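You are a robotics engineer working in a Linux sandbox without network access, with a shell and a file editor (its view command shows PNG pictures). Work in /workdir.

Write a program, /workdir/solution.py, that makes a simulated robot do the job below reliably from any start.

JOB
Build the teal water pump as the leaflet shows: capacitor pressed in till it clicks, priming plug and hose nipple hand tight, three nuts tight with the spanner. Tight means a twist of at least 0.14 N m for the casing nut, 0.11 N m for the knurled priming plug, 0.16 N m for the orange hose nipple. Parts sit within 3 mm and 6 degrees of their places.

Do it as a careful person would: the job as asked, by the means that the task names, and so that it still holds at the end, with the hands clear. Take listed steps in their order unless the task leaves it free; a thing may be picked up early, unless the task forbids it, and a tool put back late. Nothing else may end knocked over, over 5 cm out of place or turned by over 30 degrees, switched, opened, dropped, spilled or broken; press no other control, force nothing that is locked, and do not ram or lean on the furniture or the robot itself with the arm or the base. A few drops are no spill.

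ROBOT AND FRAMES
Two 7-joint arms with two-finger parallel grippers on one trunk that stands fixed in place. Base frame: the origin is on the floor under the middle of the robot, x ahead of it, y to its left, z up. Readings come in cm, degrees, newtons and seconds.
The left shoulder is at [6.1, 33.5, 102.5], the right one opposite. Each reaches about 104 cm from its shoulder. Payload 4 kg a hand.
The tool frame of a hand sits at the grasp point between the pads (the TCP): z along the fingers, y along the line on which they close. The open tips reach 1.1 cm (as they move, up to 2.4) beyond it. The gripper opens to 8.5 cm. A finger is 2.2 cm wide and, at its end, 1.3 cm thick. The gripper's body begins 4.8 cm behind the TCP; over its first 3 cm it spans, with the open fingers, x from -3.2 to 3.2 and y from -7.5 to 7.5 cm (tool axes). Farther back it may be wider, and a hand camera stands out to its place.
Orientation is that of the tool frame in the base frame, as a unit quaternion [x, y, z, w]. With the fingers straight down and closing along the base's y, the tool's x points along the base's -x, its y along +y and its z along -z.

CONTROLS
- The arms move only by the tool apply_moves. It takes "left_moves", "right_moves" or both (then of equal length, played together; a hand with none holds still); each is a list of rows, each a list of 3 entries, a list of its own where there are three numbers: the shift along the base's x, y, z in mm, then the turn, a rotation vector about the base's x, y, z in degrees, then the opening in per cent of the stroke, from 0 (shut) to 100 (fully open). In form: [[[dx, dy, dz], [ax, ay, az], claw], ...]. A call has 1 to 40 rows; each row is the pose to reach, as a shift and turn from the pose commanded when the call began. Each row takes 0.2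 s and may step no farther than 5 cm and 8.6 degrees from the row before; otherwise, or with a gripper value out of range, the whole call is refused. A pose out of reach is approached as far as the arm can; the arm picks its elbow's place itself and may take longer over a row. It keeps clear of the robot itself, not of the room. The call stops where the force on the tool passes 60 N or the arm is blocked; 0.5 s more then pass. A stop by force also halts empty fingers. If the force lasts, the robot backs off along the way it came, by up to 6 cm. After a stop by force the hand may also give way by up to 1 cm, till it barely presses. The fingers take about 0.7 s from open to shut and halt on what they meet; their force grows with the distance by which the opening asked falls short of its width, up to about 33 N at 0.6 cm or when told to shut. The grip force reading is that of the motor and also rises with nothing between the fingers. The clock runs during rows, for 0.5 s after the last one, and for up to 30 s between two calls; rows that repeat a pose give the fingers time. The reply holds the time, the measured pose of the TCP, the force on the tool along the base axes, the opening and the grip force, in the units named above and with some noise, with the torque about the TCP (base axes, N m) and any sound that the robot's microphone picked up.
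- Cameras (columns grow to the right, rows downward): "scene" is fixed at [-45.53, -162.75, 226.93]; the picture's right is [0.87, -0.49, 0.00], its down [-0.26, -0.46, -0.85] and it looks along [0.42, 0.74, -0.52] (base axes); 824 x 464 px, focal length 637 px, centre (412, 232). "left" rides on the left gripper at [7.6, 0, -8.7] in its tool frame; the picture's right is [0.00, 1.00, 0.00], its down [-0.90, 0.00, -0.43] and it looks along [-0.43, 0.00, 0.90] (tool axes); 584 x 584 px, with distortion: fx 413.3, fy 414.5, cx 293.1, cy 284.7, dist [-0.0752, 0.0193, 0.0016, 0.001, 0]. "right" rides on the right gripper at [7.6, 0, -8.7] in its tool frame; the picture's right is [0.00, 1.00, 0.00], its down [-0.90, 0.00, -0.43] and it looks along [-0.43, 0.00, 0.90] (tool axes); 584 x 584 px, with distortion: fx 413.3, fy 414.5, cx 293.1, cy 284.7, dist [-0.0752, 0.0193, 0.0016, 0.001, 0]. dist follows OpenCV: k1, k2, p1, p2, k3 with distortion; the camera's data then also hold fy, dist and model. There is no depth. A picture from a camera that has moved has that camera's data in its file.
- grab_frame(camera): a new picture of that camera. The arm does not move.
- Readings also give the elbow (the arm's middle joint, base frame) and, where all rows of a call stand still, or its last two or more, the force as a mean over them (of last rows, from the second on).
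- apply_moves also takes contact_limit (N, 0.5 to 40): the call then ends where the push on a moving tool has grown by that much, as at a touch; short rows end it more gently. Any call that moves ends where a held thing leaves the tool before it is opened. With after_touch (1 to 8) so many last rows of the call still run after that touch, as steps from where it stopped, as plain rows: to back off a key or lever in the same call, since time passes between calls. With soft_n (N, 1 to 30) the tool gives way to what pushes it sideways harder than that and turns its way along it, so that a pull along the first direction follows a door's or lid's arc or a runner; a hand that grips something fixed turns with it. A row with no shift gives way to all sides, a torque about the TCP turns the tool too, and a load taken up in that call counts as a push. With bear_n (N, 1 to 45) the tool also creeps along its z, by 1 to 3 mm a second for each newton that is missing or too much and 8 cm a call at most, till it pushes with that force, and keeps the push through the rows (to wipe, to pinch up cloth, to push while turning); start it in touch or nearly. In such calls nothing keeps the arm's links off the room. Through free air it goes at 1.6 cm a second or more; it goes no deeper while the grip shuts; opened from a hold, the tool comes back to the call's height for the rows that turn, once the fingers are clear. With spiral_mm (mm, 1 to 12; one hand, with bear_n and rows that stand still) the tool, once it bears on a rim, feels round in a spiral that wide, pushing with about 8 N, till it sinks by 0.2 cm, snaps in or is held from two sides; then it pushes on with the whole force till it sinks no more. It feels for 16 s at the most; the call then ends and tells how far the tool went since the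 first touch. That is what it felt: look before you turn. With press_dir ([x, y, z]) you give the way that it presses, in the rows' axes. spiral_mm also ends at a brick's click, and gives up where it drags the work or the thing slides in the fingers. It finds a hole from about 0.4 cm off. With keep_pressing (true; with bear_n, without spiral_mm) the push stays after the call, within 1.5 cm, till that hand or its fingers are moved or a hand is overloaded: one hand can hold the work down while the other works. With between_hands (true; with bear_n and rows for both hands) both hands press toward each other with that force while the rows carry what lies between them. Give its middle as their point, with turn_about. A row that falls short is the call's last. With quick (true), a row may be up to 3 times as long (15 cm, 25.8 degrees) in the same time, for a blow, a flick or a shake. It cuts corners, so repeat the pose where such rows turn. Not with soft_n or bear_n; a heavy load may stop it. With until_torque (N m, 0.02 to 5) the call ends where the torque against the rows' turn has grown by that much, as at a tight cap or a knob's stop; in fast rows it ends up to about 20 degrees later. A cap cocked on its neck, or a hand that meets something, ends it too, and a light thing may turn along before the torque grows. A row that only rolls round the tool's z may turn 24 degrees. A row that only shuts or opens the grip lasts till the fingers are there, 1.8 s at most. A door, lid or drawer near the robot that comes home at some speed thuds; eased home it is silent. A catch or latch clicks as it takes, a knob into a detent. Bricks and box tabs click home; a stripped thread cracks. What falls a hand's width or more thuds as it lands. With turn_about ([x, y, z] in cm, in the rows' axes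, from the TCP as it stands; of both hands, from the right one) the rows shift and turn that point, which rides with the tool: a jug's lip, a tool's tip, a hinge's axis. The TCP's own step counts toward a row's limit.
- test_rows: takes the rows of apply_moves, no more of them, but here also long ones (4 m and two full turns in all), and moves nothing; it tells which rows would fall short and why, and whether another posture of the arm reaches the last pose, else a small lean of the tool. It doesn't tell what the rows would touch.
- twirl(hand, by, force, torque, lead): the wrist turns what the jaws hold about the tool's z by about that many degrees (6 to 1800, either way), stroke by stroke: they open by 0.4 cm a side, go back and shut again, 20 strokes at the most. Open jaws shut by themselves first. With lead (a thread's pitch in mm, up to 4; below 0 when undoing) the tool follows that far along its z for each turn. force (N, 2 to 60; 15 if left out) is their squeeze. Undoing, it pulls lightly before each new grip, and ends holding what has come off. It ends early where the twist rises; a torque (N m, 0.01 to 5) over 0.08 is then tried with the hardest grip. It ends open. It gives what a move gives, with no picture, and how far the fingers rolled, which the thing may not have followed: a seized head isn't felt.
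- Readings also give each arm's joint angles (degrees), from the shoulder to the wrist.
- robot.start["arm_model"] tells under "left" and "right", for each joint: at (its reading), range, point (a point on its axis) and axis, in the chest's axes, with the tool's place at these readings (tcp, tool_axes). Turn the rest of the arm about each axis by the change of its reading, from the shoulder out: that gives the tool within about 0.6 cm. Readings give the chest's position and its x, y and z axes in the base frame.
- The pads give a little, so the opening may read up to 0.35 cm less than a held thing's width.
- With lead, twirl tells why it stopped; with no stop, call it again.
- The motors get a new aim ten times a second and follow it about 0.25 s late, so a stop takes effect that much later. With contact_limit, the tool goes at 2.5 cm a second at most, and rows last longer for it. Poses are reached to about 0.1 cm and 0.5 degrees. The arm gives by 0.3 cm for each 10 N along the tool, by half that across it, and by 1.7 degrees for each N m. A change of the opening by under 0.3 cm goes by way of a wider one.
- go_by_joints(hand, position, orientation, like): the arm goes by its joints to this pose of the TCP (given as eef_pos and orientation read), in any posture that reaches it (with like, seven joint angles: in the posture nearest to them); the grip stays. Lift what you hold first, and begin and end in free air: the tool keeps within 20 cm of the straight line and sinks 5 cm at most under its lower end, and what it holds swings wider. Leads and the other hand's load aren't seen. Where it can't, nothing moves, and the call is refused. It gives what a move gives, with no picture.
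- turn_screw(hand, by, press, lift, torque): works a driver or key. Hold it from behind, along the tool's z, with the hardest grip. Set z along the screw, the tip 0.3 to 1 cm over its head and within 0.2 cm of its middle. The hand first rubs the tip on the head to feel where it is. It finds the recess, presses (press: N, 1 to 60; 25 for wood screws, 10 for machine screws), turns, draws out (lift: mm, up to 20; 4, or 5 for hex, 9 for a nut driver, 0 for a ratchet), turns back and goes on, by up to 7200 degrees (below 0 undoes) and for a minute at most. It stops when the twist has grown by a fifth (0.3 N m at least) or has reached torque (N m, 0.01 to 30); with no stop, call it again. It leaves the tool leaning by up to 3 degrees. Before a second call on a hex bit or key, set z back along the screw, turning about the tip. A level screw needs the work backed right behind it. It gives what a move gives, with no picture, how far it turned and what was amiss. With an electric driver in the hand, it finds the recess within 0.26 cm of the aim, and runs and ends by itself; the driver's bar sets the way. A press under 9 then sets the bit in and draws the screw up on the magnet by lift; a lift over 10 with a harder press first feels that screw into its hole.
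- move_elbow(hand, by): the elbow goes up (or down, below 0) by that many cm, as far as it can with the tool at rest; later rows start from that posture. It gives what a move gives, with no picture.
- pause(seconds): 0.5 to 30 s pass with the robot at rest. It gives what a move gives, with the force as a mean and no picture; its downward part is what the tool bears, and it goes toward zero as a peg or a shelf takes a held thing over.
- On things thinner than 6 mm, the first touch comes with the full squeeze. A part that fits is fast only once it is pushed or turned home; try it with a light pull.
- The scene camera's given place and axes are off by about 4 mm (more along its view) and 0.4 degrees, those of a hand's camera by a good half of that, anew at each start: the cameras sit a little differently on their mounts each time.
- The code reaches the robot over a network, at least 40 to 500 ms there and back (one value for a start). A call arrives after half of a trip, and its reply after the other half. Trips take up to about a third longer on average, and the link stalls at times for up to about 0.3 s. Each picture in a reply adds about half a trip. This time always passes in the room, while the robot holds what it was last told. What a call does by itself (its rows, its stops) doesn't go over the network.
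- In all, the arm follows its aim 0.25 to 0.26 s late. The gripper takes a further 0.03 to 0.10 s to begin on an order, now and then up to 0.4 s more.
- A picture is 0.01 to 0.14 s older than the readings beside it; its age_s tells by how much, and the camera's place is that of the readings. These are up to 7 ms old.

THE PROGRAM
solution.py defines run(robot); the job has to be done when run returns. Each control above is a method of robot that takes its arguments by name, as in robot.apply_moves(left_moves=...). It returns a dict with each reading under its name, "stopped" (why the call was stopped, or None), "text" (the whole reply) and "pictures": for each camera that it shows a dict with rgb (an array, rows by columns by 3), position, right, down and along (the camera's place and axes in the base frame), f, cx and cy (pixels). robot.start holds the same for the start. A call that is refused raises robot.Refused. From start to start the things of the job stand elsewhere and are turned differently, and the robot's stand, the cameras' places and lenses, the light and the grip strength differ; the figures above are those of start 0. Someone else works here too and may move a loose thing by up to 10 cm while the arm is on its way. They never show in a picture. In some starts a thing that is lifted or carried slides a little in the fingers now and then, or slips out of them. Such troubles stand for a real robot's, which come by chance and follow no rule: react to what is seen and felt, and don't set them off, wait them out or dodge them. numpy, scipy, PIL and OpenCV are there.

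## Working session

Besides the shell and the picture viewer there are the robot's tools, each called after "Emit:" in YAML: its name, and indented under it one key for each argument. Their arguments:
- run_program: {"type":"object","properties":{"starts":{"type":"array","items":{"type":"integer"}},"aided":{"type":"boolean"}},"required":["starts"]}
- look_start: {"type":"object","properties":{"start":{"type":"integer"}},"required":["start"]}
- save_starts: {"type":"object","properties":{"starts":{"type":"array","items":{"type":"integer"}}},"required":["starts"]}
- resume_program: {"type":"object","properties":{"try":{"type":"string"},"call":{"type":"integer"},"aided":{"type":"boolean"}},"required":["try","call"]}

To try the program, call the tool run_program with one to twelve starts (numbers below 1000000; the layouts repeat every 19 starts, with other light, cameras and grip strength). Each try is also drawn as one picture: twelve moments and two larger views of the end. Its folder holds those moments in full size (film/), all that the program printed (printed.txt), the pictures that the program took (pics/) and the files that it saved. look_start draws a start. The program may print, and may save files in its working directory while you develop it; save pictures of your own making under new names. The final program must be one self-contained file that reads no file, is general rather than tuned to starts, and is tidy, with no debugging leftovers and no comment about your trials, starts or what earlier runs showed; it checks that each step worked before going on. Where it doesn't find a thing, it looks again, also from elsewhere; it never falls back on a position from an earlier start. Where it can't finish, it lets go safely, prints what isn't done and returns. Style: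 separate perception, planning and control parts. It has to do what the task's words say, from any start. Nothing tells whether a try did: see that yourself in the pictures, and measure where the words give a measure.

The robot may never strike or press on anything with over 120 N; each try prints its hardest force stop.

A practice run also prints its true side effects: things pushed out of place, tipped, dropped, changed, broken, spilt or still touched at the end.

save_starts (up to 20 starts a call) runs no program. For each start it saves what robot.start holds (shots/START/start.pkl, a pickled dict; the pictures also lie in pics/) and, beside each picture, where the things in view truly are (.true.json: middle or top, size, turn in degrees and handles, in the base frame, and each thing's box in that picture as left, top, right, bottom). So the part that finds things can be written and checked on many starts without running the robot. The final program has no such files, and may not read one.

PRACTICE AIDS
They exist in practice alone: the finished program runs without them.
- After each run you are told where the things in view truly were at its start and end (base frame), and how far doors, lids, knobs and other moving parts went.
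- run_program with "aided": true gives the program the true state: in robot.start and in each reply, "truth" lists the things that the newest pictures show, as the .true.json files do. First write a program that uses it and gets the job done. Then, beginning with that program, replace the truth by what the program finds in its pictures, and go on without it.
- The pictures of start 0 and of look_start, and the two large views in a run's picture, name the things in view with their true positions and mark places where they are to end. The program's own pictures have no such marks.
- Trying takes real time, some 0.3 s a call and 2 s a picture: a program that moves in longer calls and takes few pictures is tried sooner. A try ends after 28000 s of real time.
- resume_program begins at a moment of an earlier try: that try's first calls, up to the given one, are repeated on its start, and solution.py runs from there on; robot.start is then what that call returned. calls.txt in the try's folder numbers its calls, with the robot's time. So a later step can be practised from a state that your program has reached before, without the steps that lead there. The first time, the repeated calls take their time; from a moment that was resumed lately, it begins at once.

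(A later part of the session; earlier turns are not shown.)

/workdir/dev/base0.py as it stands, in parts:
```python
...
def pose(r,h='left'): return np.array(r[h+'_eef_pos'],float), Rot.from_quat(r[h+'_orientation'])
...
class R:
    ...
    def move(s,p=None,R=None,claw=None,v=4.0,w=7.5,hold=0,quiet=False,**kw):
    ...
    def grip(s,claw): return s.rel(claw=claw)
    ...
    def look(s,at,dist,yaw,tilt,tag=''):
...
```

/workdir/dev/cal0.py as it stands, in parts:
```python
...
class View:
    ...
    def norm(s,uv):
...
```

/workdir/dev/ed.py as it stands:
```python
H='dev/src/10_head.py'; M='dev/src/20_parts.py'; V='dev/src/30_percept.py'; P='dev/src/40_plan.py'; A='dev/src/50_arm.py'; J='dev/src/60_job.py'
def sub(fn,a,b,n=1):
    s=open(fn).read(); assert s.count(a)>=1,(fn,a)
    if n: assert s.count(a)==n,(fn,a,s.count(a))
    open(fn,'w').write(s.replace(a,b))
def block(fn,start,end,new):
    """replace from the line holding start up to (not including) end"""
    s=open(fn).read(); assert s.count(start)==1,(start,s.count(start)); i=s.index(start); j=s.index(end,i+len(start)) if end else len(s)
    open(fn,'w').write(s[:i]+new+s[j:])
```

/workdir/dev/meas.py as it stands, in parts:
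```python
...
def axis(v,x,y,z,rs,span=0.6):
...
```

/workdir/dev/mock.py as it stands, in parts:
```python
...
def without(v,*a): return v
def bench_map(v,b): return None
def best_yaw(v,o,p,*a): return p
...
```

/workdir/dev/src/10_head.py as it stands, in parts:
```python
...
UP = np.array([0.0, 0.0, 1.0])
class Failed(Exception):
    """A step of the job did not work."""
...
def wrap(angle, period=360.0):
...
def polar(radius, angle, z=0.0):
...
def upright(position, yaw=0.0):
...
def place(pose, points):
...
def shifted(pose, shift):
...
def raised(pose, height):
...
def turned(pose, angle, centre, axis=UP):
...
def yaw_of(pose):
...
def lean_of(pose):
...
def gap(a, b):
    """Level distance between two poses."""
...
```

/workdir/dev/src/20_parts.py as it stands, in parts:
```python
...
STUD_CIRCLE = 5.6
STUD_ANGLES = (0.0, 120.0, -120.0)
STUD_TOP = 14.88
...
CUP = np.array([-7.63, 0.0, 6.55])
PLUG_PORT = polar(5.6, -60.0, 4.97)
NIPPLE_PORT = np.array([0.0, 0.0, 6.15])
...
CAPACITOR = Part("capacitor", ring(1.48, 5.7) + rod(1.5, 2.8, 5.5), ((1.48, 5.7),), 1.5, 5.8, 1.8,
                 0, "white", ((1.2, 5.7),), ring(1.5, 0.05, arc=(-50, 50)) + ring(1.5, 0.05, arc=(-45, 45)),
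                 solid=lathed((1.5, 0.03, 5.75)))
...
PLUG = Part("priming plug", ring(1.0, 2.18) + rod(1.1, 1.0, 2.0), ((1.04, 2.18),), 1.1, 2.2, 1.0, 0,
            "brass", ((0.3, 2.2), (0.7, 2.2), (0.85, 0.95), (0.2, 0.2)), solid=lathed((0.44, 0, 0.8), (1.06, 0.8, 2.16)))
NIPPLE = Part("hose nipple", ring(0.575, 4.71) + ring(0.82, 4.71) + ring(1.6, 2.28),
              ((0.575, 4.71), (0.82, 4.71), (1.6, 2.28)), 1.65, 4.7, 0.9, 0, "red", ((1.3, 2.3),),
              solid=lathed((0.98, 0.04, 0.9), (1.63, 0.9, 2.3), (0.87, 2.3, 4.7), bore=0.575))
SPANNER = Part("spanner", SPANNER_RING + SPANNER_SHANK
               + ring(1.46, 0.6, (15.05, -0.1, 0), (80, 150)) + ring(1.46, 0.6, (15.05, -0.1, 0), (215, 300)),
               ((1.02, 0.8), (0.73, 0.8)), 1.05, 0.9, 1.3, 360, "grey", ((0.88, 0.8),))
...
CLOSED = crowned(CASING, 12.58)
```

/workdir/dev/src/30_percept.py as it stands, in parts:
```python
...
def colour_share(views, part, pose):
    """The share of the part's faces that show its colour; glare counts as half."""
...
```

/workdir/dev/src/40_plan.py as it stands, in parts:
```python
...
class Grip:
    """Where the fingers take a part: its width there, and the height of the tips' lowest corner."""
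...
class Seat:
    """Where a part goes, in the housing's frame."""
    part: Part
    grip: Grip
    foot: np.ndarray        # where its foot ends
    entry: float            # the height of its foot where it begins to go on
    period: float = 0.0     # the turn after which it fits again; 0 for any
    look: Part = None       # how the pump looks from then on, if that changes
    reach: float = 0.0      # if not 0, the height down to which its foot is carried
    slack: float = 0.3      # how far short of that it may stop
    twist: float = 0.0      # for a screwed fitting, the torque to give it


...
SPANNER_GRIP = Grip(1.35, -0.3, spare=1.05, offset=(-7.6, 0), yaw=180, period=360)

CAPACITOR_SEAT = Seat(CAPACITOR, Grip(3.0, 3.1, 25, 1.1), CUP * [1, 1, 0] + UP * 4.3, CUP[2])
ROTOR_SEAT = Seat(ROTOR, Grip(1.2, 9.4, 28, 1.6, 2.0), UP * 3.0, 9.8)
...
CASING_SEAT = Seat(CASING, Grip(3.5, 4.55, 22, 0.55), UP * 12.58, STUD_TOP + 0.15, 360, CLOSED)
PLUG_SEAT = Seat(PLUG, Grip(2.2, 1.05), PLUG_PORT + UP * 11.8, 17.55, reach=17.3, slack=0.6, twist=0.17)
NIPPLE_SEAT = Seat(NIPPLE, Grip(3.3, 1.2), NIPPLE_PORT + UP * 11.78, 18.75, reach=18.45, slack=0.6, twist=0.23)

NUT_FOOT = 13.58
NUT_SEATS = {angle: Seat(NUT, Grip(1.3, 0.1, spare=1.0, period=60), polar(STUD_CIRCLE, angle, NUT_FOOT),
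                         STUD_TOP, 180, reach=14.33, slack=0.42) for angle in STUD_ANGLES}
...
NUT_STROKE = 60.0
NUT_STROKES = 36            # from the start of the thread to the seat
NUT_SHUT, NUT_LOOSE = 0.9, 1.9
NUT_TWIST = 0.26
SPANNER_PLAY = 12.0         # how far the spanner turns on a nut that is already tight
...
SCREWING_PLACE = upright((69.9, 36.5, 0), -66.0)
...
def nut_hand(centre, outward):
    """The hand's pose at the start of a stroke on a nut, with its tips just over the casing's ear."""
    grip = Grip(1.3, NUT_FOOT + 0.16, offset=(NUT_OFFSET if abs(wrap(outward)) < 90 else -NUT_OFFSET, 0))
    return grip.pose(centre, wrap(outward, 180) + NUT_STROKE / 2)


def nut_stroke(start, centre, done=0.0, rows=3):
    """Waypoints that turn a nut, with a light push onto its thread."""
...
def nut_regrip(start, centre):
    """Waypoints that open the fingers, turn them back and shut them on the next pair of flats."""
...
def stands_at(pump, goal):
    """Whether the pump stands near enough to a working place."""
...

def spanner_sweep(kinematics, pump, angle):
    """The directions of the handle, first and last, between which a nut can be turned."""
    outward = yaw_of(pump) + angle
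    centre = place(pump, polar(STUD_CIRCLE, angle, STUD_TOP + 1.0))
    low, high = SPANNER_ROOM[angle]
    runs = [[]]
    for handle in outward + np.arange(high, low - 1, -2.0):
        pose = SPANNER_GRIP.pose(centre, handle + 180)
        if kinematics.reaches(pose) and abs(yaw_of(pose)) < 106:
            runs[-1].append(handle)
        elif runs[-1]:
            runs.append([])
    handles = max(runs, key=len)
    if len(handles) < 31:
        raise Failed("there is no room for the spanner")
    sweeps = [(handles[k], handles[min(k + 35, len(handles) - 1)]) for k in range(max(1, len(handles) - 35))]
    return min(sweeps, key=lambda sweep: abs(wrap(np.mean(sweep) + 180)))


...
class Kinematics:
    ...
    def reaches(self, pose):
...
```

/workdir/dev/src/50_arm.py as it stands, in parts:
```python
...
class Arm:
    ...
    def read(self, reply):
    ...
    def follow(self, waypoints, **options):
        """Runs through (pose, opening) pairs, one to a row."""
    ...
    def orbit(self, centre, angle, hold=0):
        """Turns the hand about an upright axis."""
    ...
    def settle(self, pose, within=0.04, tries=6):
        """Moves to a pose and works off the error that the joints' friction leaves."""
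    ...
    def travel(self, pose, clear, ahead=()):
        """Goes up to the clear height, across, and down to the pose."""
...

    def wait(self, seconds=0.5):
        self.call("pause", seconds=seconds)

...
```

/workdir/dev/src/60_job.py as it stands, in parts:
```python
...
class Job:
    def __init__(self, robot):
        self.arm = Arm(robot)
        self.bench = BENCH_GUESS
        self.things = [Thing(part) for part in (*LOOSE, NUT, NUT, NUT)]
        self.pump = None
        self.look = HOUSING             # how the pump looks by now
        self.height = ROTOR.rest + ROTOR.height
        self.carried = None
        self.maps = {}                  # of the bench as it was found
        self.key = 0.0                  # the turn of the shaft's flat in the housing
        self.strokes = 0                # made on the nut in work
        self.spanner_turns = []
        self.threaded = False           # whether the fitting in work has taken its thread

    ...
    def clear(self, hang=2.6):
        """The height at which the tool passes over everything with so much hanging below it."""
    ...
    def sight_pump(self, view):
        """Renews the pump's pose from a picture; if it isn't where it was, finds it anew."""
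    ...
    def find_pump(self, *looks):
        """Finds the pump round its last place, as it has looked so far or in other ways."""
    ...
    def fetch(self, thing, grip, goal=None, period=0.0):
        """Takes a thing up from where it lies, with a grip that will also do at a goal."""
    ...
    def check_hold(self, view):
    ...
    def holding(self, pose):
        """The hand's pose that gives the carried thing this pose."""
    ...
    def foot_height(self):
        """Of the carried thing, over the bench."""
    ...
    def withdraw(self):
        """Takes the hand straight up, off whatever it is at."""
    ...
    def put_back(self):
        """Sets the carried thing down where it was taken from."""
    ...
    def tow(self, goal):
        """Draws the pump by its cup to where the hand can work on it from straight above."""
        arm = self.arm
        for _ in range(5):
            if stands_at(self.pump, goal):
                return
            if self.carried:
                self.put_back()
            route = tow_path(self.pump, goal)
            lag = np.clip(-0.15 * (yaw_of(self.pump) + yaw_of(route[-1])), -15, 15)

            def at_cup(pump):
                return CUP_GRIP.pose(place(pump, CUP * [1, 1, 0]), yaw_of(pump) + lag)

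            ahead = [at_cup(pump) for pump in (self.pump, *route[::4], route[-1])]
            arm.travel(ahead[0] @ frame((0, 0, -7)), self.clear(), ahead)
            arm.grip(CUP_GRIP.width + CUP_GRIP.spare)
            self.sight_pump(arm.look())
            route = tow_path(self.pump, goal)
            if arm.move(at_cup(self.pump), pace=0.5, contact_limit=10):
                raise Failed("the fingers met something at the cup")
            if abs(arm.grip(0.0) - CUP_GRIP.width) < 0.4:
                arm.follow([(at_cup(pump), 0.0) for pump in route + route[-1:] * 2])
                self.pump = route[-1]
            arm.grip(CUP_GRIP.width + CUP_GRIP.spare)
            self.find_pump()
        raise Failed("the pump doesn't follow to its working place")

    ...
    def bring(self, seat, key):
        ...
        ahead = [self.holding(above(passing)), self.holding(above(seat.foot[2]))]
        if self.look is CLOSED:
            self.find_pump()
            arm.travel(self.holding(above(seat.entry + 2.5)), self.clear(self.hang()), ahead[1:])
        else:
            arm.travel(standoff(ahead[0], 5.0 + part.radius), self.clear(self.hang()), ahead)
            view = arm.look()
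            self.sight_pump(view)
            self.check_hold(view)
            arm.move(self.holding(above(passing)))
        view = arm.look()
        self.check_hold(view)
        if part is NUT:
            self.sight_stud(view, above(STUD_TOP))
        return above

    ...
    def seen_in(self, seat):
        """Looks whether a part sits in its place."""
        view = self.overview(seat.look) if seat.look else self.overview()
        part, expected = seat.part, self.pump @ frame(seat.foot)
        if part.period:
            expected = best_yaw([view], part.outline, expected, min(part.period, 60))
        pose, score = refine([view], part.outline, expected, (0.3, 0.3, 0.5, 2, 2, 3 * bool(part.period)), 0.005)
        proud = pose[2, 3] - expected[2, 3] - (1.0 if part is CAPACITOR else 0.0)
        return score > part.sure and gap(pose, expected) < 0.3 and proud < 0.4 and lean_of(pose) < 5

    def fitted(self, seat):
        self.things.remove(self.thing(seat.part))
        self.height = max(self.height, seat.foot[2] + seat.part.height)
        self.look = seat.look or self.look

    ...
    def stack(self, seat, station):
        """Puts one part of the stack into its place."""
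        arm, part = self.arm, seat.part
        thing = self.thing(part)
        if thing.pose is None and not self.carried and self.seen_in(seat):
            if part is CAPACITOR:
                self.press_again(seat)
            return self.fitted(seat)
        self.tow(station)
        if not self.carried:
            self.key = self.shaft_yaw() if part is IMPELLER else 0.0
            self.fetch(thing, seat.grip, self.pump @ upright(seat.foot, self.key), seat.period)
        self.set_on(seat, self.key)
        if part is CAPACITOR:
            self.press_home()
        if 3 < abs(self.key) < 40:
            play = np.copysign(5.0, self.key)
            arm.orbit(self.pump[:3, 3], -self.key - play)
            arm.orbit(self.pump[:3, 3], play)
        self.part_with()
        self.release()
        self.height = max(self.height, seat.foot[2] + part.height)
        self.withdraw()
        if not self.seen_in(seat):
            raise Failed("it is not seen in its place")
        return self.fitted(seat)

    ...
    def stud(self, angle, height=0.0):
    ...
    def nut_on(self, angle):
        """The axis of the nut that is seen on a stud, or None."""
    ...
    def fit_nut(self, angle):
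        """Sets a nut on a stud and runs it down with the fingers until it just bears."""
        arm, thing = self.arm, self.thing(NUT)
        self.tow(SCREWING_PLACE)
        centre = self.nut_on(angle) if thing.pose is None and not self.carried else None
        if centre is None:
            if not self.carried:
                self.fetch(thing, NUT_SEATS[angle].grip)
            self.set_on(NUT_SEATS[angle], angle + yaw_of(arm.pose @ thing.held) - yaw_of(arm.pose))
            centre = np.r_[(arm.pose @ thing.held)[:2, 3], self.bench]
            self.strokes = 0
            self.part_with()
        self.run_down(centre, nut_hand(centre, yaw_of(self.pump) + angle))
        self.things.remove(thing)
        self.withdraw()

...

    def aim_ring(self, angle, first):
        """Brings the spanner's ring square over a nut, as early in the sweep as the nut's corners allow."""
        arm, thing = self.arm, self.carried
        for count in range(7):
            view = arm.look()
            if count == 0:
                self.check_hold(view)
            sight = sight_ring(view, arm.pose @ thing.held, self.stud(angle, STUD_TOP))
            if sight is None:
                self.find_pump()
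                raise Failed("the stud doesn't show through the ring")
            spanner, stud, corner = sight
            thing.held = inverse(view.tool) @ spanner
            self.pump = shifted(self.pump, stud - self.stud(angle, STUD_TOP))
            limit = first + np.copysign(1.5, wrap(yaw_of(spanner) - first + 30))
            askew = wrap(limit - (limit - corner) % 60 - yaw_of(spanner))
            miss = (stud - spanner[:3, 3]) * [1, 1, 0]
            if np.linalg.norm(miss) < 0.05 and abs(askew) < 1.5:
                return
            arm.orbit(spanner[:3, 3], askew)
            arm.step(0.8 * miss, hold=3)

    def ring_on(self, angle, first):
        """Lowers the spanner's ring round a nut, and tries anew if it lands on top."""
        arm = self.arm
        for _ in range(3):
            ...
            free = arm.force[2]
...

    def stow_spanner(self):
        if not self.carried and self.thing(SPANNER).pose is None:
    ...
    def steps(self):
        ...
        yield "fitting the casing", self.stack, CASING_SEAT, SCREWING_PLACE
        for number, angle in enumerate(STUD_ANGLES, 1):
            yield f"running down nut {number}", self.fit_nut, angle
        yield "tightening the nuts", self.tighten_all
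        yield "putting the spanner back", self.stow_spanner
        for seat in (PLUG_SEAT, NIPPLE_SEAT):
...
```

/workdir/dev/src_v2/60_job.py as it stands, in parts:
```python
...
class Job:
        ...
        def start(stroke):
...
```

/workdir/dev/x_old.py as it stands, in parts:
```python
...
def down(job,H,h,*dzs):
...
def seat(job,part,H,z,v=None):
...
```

View /tmp/a.png

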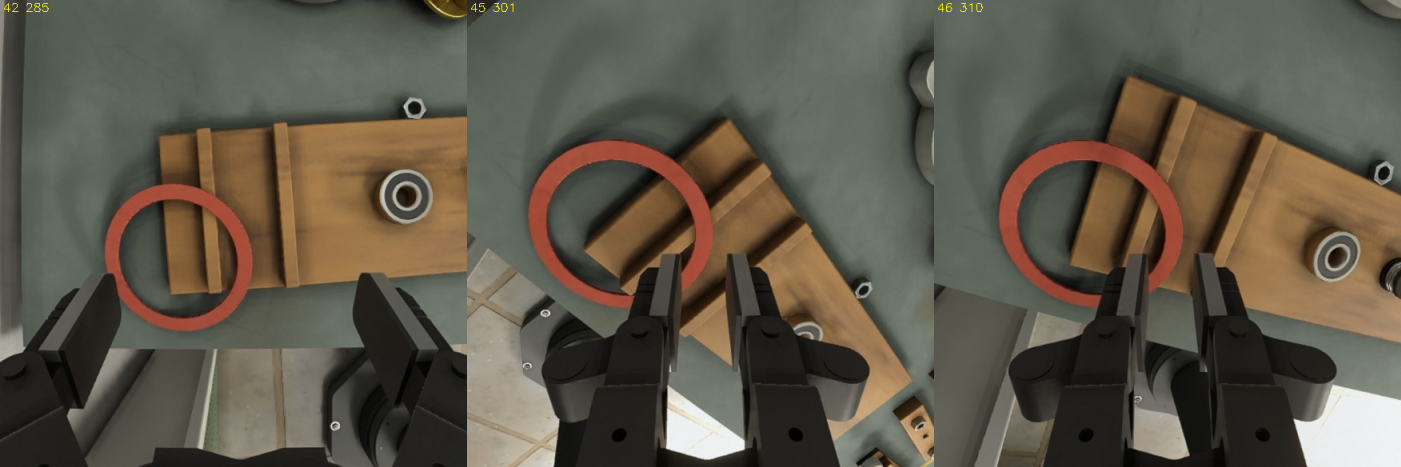

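```bash
cd /workdir; rm -rf dev/src_v4; cp -r dev/src dev/src_v4; cat > /tmp/e1.py <<'E'
exec(open('dev/ed.py').read())
# A
sub(J,'''        proud = pose[2, 3] - expected[2, 3] - (1.0 if part is CAPACITOR else 0.0)
        return score > part.sure and gap(pose, expected) < 0.3 and proud < 0.4 and lean_of(pose) < 5
''','''        proud = pose[2, 3] - expected[2, 3]
        return (score > part.sure and colour_share([view], part, pose) > 0.35 and lean_of(pose) < 5
                and gap(pose, expected) < 0.25 + 0.4 * max(proud, 0) and -0.65 < proud < seat.proud)

    def lost_at_pump(self, thing):
        return thing.pose is None and not self.carried and thing.near is not None and gap(thing.near, self.pump) < 10
''')
sub(J,'''        if thing.pose is None and not self.carried and self.seen_in(seat):''','''        if self.lost_at_pump(thing) and self.seen_in(seat):''')
sub(J,'''self.nut_on(angle) if thing.pose is None and not self.carried else None''','''self.nut_on(angle) if self.lost_at_pump(thing) else None''')
sub(P,'''    twist: float = 0.0      # for a screwed''','''    proud: float = 0.4      # how much too high it may look in its place
    twist: float = 0.0      # for a screwed''')
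sub(P,'''CUP * [1, 1, 0] + UP * 4.3, CUP[2])''','''CUP * [1, 1, 0] + UP * 4.3, CUP[2], proud=1.4)''')
sub(P,'''PLUG_SEAT = Seat(PLUG, Grip(2.2, 1.05), PLUG_PORT + UP * 11.8, 17.55, reach=17.3, slack=0.6, twist=0.17)
NIPPLE_SEAT = Seat(NIPPLE, Grip(3.3, 1.2), NIPPLE_PORT + UP * 11.78, 18.75, reach=18.45, slack=0.6, twist=0.23)
''','''PLUG_SEAT = Seat(PLUG, Grip(2.2, 1.05), PLUG_PORT + UP * 11.8, 17.55,
                 reach=17.3, slack=0.6, proud=0.6, twist=0.17)
NIPPLE_SEAT = Seat(NIPPLE, Grip(3.3, 1.2), NIPPLE_PORT + UP * 11.78, 18.75,
                   reach=18.45, slack=0.6, proud=0.7, twist=0.225)
''')
# B
sub(J,'''            if stands_at(self.pump, goal):
                return
            if self.carried:
                self.put_back()
''','''            if workable(arm.kinematics, self.pump) if self.look is CLOSED else stands_at(self.pump, goal):
                return
            if self.carried:
                self.put_back()
            if self.look is CLOSED:
                self.find_pump()
''')
sub(J,'''            self.sight_pump(arm.look())
            route = tow_path''','''            if self.look is not CLOSED:
                self.sight_pump(arm.look())
            route = tow_path''')
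sub(P,'''def spanner_sweep(kinematics, pump, angle):
    """The directions of the handle, first and last, between which a nut can be turned."""''','''def workable(kinematics, pump):
    """Whether the fingers and the spanner can get at all three nuts."""
    hands = [nut_hand(place(pump, polar(STUD_CIRCLE, angle)), yaw_of(pump) + angle) for angle in STUD_ANGLES]
    return (gap(pump, SCREWING_PLACE) < 4.0 and abs(wrap(yaw_of(pump) - yaw_of(SCREWING_PLACE))) < 16
            and all(kinematics.reaches(raised(hand, 2.0)) for hand in hands)
            and all(spanner_sweep(kinematics, pump, angle) for angle in STUD_ANGLES))


def wiggle(start, centre, radius):
    """Waypoints that circle outward and back while they rock about an upright axis."""
    return [(shifted(turned(start, 3.0 * np.sin(k * np.pi / 2.5), centre), polar(radius * np.sin(k * np.pi / 30), 45 * k)), 0.0)
            for k in range(1, 31)]


def spanner_sweep(kinematics, pump, angle):
    """The directions of the handle, first and last, between which a nut can be turned, or None."""''')
sub(P,'''        raise Failed("there is no room for the spanner")''','''        return None''')
# C, F
sub(P,'''NUT_FOOT + 0.16''','''NUT_FOOT + 0.13''')
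sub(P,'''NUT_SHUT, NUT_LOOSE = 0.9, 1.9
''','''NUT_EASE = 45.0             # a nut is turned back so far from its seat, lest it tip the casing
NUT_SHUT, NUT_LOOSE = 0.9, 1.9
''')
block(J,'''        self.run_down(centre, nut_hand(''','''    def aim_ring(''','''        start = nut_hand(centre, yaw_of(self.pump) + angle)
        done = self.run_down(centre, start)
        self.things.remove(thing)
        if angle != STUD_ANGLES[-1]:
            self.ease_off(centre, done)
        arm.grip(NUT_LOOSE)
        self.withdraw()

    def reach_round(self, start, opening, ahead=()):
        """Brings the open fingers round a part that is on its thread."""
        arm = self.arm
        arm.grip(opening)
        if np.linalg.norm((start - arm.pose)[:3, 3]) > 2.0:
            arm.travel(raised(start, 2.0), self.clear(), [start, *ahead])
        if arm.move(start, pace=0.3, contact_limit=6) and np.linalg.norm((start - arm.pose)[:3, 3]) > 0.3:
            raise Failed("the fingers met something beside it")

    def run_down(self, centre, start):
        """Turns a nut down, fast at first, then feeling for its seat; tells how far the last stroke went."""
        arm = self.arm
        self.reach_round(start, NUT_LOOSE, [turned(start, -NUT_STROKE, centre)])
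        arm.move(start)
        arm.grip(NUT_SHUT)
        limit = self.strokes + NUT_STROKES + 20
        while self.strokes < limit:
            if arm.pose[2, 3] > start[2, 3] + 0.14:
                arm.grip(NUT_LOOSE)
                arm.settle(raised(start, -0.03), 0.05, 2)
                arm.grip(NUT_SHUT)
            if abs(arm.width - 1.35) > 0.3:
                raise Failed("it is not between the fingers")
            if self.strokes < NUT_STROKES - 10:
                if arm.follow((nut_stroke(start, centre) + nut_regrip(start, centre)) * 4, quick=True):
                    raise Failed("the fingers met something beside the nut")
                self.strokes += 4
            elif (done := self.turn_until_firm(start, centre)) is None:
                arm.follow(nut_regrip(start, centre), quick=True)
                self.strokes += 1
            else:
                return done
        raise Failed("it doesn't take the thread")

    def turn_until_firm(self, start, centre):
        """One stroke on a nut; how far it went if it met resistance, and again right after a fresh grip."""
        arm, done, spin = self.arm, 0.0, 7.6
        while done < NUT_STROKE - 2:
            if not arm.follow(nut_stroke(start, centre, done, 1 + int((NUT_STROKE - done) / spin)), until_torque=0.06):
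                break
            before, done = done, -wrap(yaw_of(arm.pose) - yaw_of(start))
            if spin < 7 and done - before < 12:
                return done
            spin = 4.0
            arm.grip(NUT_LOOSE - 0.3)
            arm.grip(NUT_SHUT)
        return None

    def ease_off(self, centre, done):
        """Turns a nut back a little from a stroke that has gone so far."""
        arm = self.arm
        arm.orbit(centre, min(done, NUT_EASE))
        if done < NUT_EASE - 8:
            arm.grip(NUT_LOOSE)
            arm.orbit(centre, -NUT_STROKE)
            arm.grip(NUT_SHUT)
            arm.orbit(centre, NUT_EASE - done)

''')
# D, E
sub(J,'''                self.check_hold(view)
            sight = sight_ring''','''                self.check_hold(view)
                if self.spanner_askew():
                    raise Failed("the spanner has shifted in the fingers")
            sight = sight_ring''')
sub(J,'''np.linalg.norm(miss) < 0.05 and abs(askew) < 1.5''','''np.linalg.norm(miss) < 0.04 + 0.015 * count and abs(askew) < 1.5 + 0.3 * count''')
block(J,'''    def ring_on(''','''    def stow_spanner(''','''    def spanner_askew(self):
        return abs(self.carried.held[2, 0]) > 0.06

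    def ring_on(self, angle, first):
        """Lowers the spanner's ring round a nut; where it lands on top, it feels for the way on."""
        arm = self.arm
        for _ in range(3):
            self.aim_ring(angle, first)
            free = arm.force[2]
            arm.step(-UP * (self.foot_height() - 14.4), pace=0.2, hold=3)
            for radius in (0.14, 0.22, 0.0):
                if self.sink_ring(free):
                    return
                if radius:
                    arm.follow(wiggle(raised(arm.aim, 0.02), self.stud(angle), radius), contact_limit=3)
                    arm.wait()
            self.ring_off(angle)
        raise Failed("the ring doesn't go on")

    def sink_ring(self, free):
        """Lowers the ring until it bears on something; tells whether it is round the nut by then."""
        arm = self.arm
        for _ in range(14):
            aside = arm.sidestep()
            if self.foot_height() < NUT_FOOT + 0.2 or (arm.force[2] - free > 1.3 and not aside.any()):
                break
            arm.step(aside - UP * 0.13 * (arm.force[2] - free < 1.3), hold=3)
        return self.foot_height() < NUT_FOOT + 0.4

    def ring_off(self, angle):
        """Lifts the ring off a nut, and rocks it loose where it binds."""
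        arm = self.arm
        for _ in range(4):
            for _ in range(3):
                if arm.sidestep().any():
                    arm.step(arm.sidestep(), hold=3)
            if not arm.step(UP * (STUD_TOP + 0.3 - self.foot_height()), pace=0.15, hold=1, contact_limit=2.5):
                return
            arm.step(-UP * 0.1)
            arm.orbit(self.stud(angle), 2.0, hold=3)
        raise Failed("the ring sticks on the nut")

    def pull(self, centre, last):
        """Turns the spanner in small steps; tells whether the nut holds the twist."""
        arm, twist = self.arm, 0.0
        while twist < NUT_TWIST and wrap(yaw_of(arm.aim @ self.carried.held) - last) > 0:
            step = 3.0 if twist < 0.09 else 1.5
            arm.orbit(centre, -step, hold=3)
            self.spanner_turn += step
            twist = arm.twist(centre)
            if twist > NUT_TWIST:
                arm.wait()
                twist = (twist + arm.twist(centre)) / 2
        arm.orbit(centre, 2.0 + 8 * max(twist, 0.0), hold=3)
        return twist >= NUT_TWIST

    def tighten(self, angle):
        """Turns a nut with the spanner until it is tight, and notes how far it turned."""
        arm, thing = self.arm, self.thing(SPANNER)
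        self.tow(SCREWING_PLACE)
        if self.carried and self.spanner_askew():
            self.put_back()
        if not self.carried:
            self.fetch(thing, SPANNER_GRIP)
        first, last = spanner_sweep(arm.kinematics, self.pump, angle)
        hovers = [self.holding(upright(self.stud(angle, STUD_TOP + 0.3), a)) for a in (first - 30, first, last)]
        arm.travel(hovers[0], self.clear(), hovers[1:])
        for _ in range(10):
            self.ring_on(angle, first)
            tight = self.pull(self.stud(angle), last)
            self.ring_off(angle)
            if tight:
                self.withdraw()
                self.spanner_turns.append(self.spanner_turn)
                self.spanner_turn = 0.0
                return
        raise Failed("it doesn't get tight")

    def go_over_nuts(self):
        """Goes on round the nuts until the other two have stayed tight since the last one was drawn down."""
        turns = self.spanner_turns
        while len(turns) < 5 or (max(turns[-2:]) > SPANNER_PLAY and len(turns) < 12):
            self.tighten(STUD_ANGLES[len(turns) % 3])

''')
sub(J,'''        self.spanner_turns = []
''','''        self.spanner_turn = 0.0         # made on the nut in work
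        self.spanner_turns = []         # made on the nuts before it
''')
sub(J,'''        yield "tightening the nuts", self.tighten_all
''','''        for number, angle in enumerate(STUD_ANGLES, 1):
            yield f"tightening nut {number}", self.tighten, angle
        yield "going over the nuts again", self.go_over_nuts
''')
sub(A,'''    def wait(self''','''    def sidestep(self):
        """The shift that would ease a sideways push on the resting tool, if there is one."""
        push = self.force * [1, 1, 0]
        return np.clip(0.03 * push, -0.12, 0.12) * (np.linalg.norm(push) > 1.2)

    def wait(self''')
E
python3 /tmp/e1.py; cat dev/mock.py
```

```text
# kinematic mock: checks code paths, reach and elbow on all layouts.  python3 dev/mock.py 0 1 2
import sys,json,pickle,glob,types
exec(open('/workdir/dev/pt.py').read())
def stack_locals(name):
    f=sys._getframe()
    while f:
        if f.f_code.co_name==name: return f.f_locals
        f=f.f_back
class Mock:
    class Refused(Exception): pass
    def __init__(s,k):
        s.start=pickle.load(open(f'/workdir/shots/{k}/start.pkl','rb')); st=s.start
        s.kin=Kinematics(st['arm_model']['left'],np.array(st['chest position']))
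        s.q=np.array(st['left_joint angles']); s.pose=frame(st['left_eef_pos'],Rotation.from_quat(st['left_orientation']).as_matrix()); s.w=8.5; s.n=0; s.rows=0; s.elbow=0; s.stretch=(0,''); s.tw=0; s.wrist=(0,'')
        seen={}
        for fn in glob.glob(f'/workdir/shots/{k}/pics/*.true.json'):
            for t in json.load(open(fn))['things']: seen[(t['name'],tuple(t['centre']))]=t
        s.world=true_poses(types.SimpleNamespace(truth=list(seen.values())))
        have=[q for q,p in s.world]
        for q,p in ((SPANNER,upright((52,15.7,75.3),-85)),(CAPACITOR,upright((69,4,75.8))),(NIPPLE,upright((70,11,74.9))),(PLUG,upright((70,17,75))),(CASING,upright((82,14,74))),(ROTOR,upright((80,56,75.6)))):
            if q not in have: s.world.append((q,p))
        s.world+=[(NUT,upright((62,y,75.2))) for y in (10,14.5,19)[:3-have.count(NUT)]]
    def reply(s,stopped=None,text=''):
        s.n+=1
        return {'left_eef_pos':s.pose[:3,3].copy(),'left_orientation':Rotation.from_matrix(s.pose[:3,:3]).as_quat(),'left_width':s.w,'left_joint angles':s.q,'left_force':[0,0,-3 if stack_locals('start_thread') and not stack_locals('set_on') else 0],'left_wrist_torque':[0,0,s.tw],'stopped':stopped,'text':text+' snap'}
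    def goto(s,p):
        for _ in range(4): s.q=s.q+s.kin.correction(s.q,p,1)[0]
        s.pose=p; pts=s.kin.forward(s.q)[1]; s.elbow=max(s.elbow,pts[3,1]); s.wrist=max(s.wrist,(round(pts[5,1],1),LABEL[0]) if s.n>26 else (0,'')); s.stretch=max(s.stretch,(round(float(np.linalg.norm(place(p,[0,0,-WRIST_BACK])-s.kin.shoulder)),1),LABEL[0]))
        if pts[5,1]>54.5 and "-v" in sys.argv: print(LABEL[0],[f.function for f in __import__("inspect").stack()[3:8]],fmt(p),np.round(pts[5],1))
        if (s.q<s.kin.range[:,0]).any() or (s.q>s.kin.range[:,1]).any(): print('JOINT LIMIT',LABEL[0],np.round(s.q))
    def go_by_joints(s,hand,position,orientation,like=None):
        if hand=='left': s.q=np.array(like); s.goto(frame(position,Rotation.from_quat(orientation).as_matrix()))
        return s.reply()
    def pause(s,seconds): return s.reply()
    def grab_frame(s,camera): return {'pictures':{'left':None}}
    def twirl(s,**k): return s.reply('the twist rose to the torque','rose to the torque')
    def apply_moves(s,left_moves,**k):
        assert 1<=len(left_moves)<=40,len(left_moves); base=s.pose; prev=base; g=3 if k.get('quick') else 1; s.rows+=len(left_moves)
        so=stack_locals('set_on'); job=JOB[0]
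        for d,r,c in left_moves:
            p=frame(base[:3,3]+np.array(d)/10,Rotation.from_rotvec(r,degrees=True).as_matrix()@base[:3,:3])
            assert np.linalg.norm((p-prev)[:3,3])<=5*g and np.linalg.norm(turn_between(prev,p))<=8.6*g,(LABEL,np.linalg.norm(turn_between(prev,p)))
            if so and 'depth' in so and 'contact_limit' in k and (p@job.carried.held)[2,3]-74<so['depth']: return s.reply("force changed; row's line")
            prev=p; s.goto(p); w=c*0.085; f=stack_locals('take')
            floor=job.arm.load or (1.3 if stack_locals('run_down') else 3.68 if stack_locals('tow') and not stack_locals('put_back') else f['width'] if f else 0)
            s.w=max(w,floor)
        if k.get('until_torque') and job.strokes>=35: s.goto(base); return s.reply('torque')
        pl=stack_locals('pull'); s.tw=0
        if pl and (pl['total']>20 or len(job.spanner_turns)>2): s.tw=0.3
        return s.reply()
class View:
    def __init__(s,p,tool,w,m): s.tool=tool
    def correct(s,m): pass
def calibrate(v): return np.eye(4)
def detect(views,part,foot,area,taken=(),**k):
    job=JOB[0]
    if part.name in('pump','housing') and job.pump is not None: return [(job.pump,0.8)]
    return [(p,0.8) for q,p in job.arm.robot.world if q is part and area[0]<p[0,3]<area[1] and area[2]<p[1,3]<area[3] and all(gap(p,o)>r for o,r in taken)]
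def refine(v,o,p,*a): return p,0.8
def in_hand(v,part,h): return h,0.8
def past(v,*a): return v
def without(v,*a): return v
def bench_map(v,b): return None
def best_yaw(v,o,p,*a): return p
def with_flat_found(v,p): return p
def shaft_flat(v,p): return 9.0
def sight_ring(v,sp,stud):
    job=JOB[0]; key=(len(job.spanner_turns),)
    if key not in CORNER: CORNER[key]=np.random.uniform(0,60)
    return sp,stud,CORNER[key]
JOB=[None]; LABEL=['']; CORNER={}
_Job=Job
class Job(_Job):
    def __init__(s,r): super().__init__(r); JOB[0]=s
    def attempt(s,label,*a,**k): LABEL[0]=label; return super().attempt(label,*a,**k)
    def pull(s,c,last):
        r=super().pull(c,last); CORNER[(len(s.spanner_turns),)]=yaw_of(s.arm.aim@s.carried.held); return r
for k in [a for a in sys.argv[1:] if a!="-v"]:
    m=Mock(k); CORNER.clear(); t=time.time(); print('start',k,len(m.world),end=': '); run(m); print('   calls',m.n,'rows',m.rows,'elbow',round(m.elbow,1),'wrist',m.wrist,'stretch',m.stretch,JOB[0].spanner_turns,'cpu',round(time.time()-t),flush=True)
```

```bash
cd /workdir; ls; ls dev dev/src; wc -l dev/src/*; cat dev/build.sh
```

```text
__pycache__
dev
pics
runs
shots
solution.py
start0
dev:
base0.py
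build.sh
cal0.py
case.sh
cases.py
e.py
ed.py
hooks.py
kin.py
lg.sh
m0.npy
meas.py
mock.py
mont.py
pt.py
rec.py
sh.py
sl.sh
src
src_v1
src_v2
src_v3
src_v4
x_old.py

dev/src:
10_head.py
20_parts.py
30_percept.py
40_plan.py
50_arm.py
60_job.py
   128 dev/src/10_head.py
   203 dev/src/20_parts.py
   452 dev/src/30_percept.py
   413 dev/src/40_plan.py
   149 dev/src/50_arm.py
   833 dev/src/60_job.py
  2178 total
#!/bin/bash
# build.sh final | build.sh [extra.py]
cd /workdir
if [ "$1" = final ]; then cat dev/src/*.py > solution.py; else cat dev/src/*.py dev/hooks.py $1 > solution.py; fi
python3 -m py_compile solution.py
```

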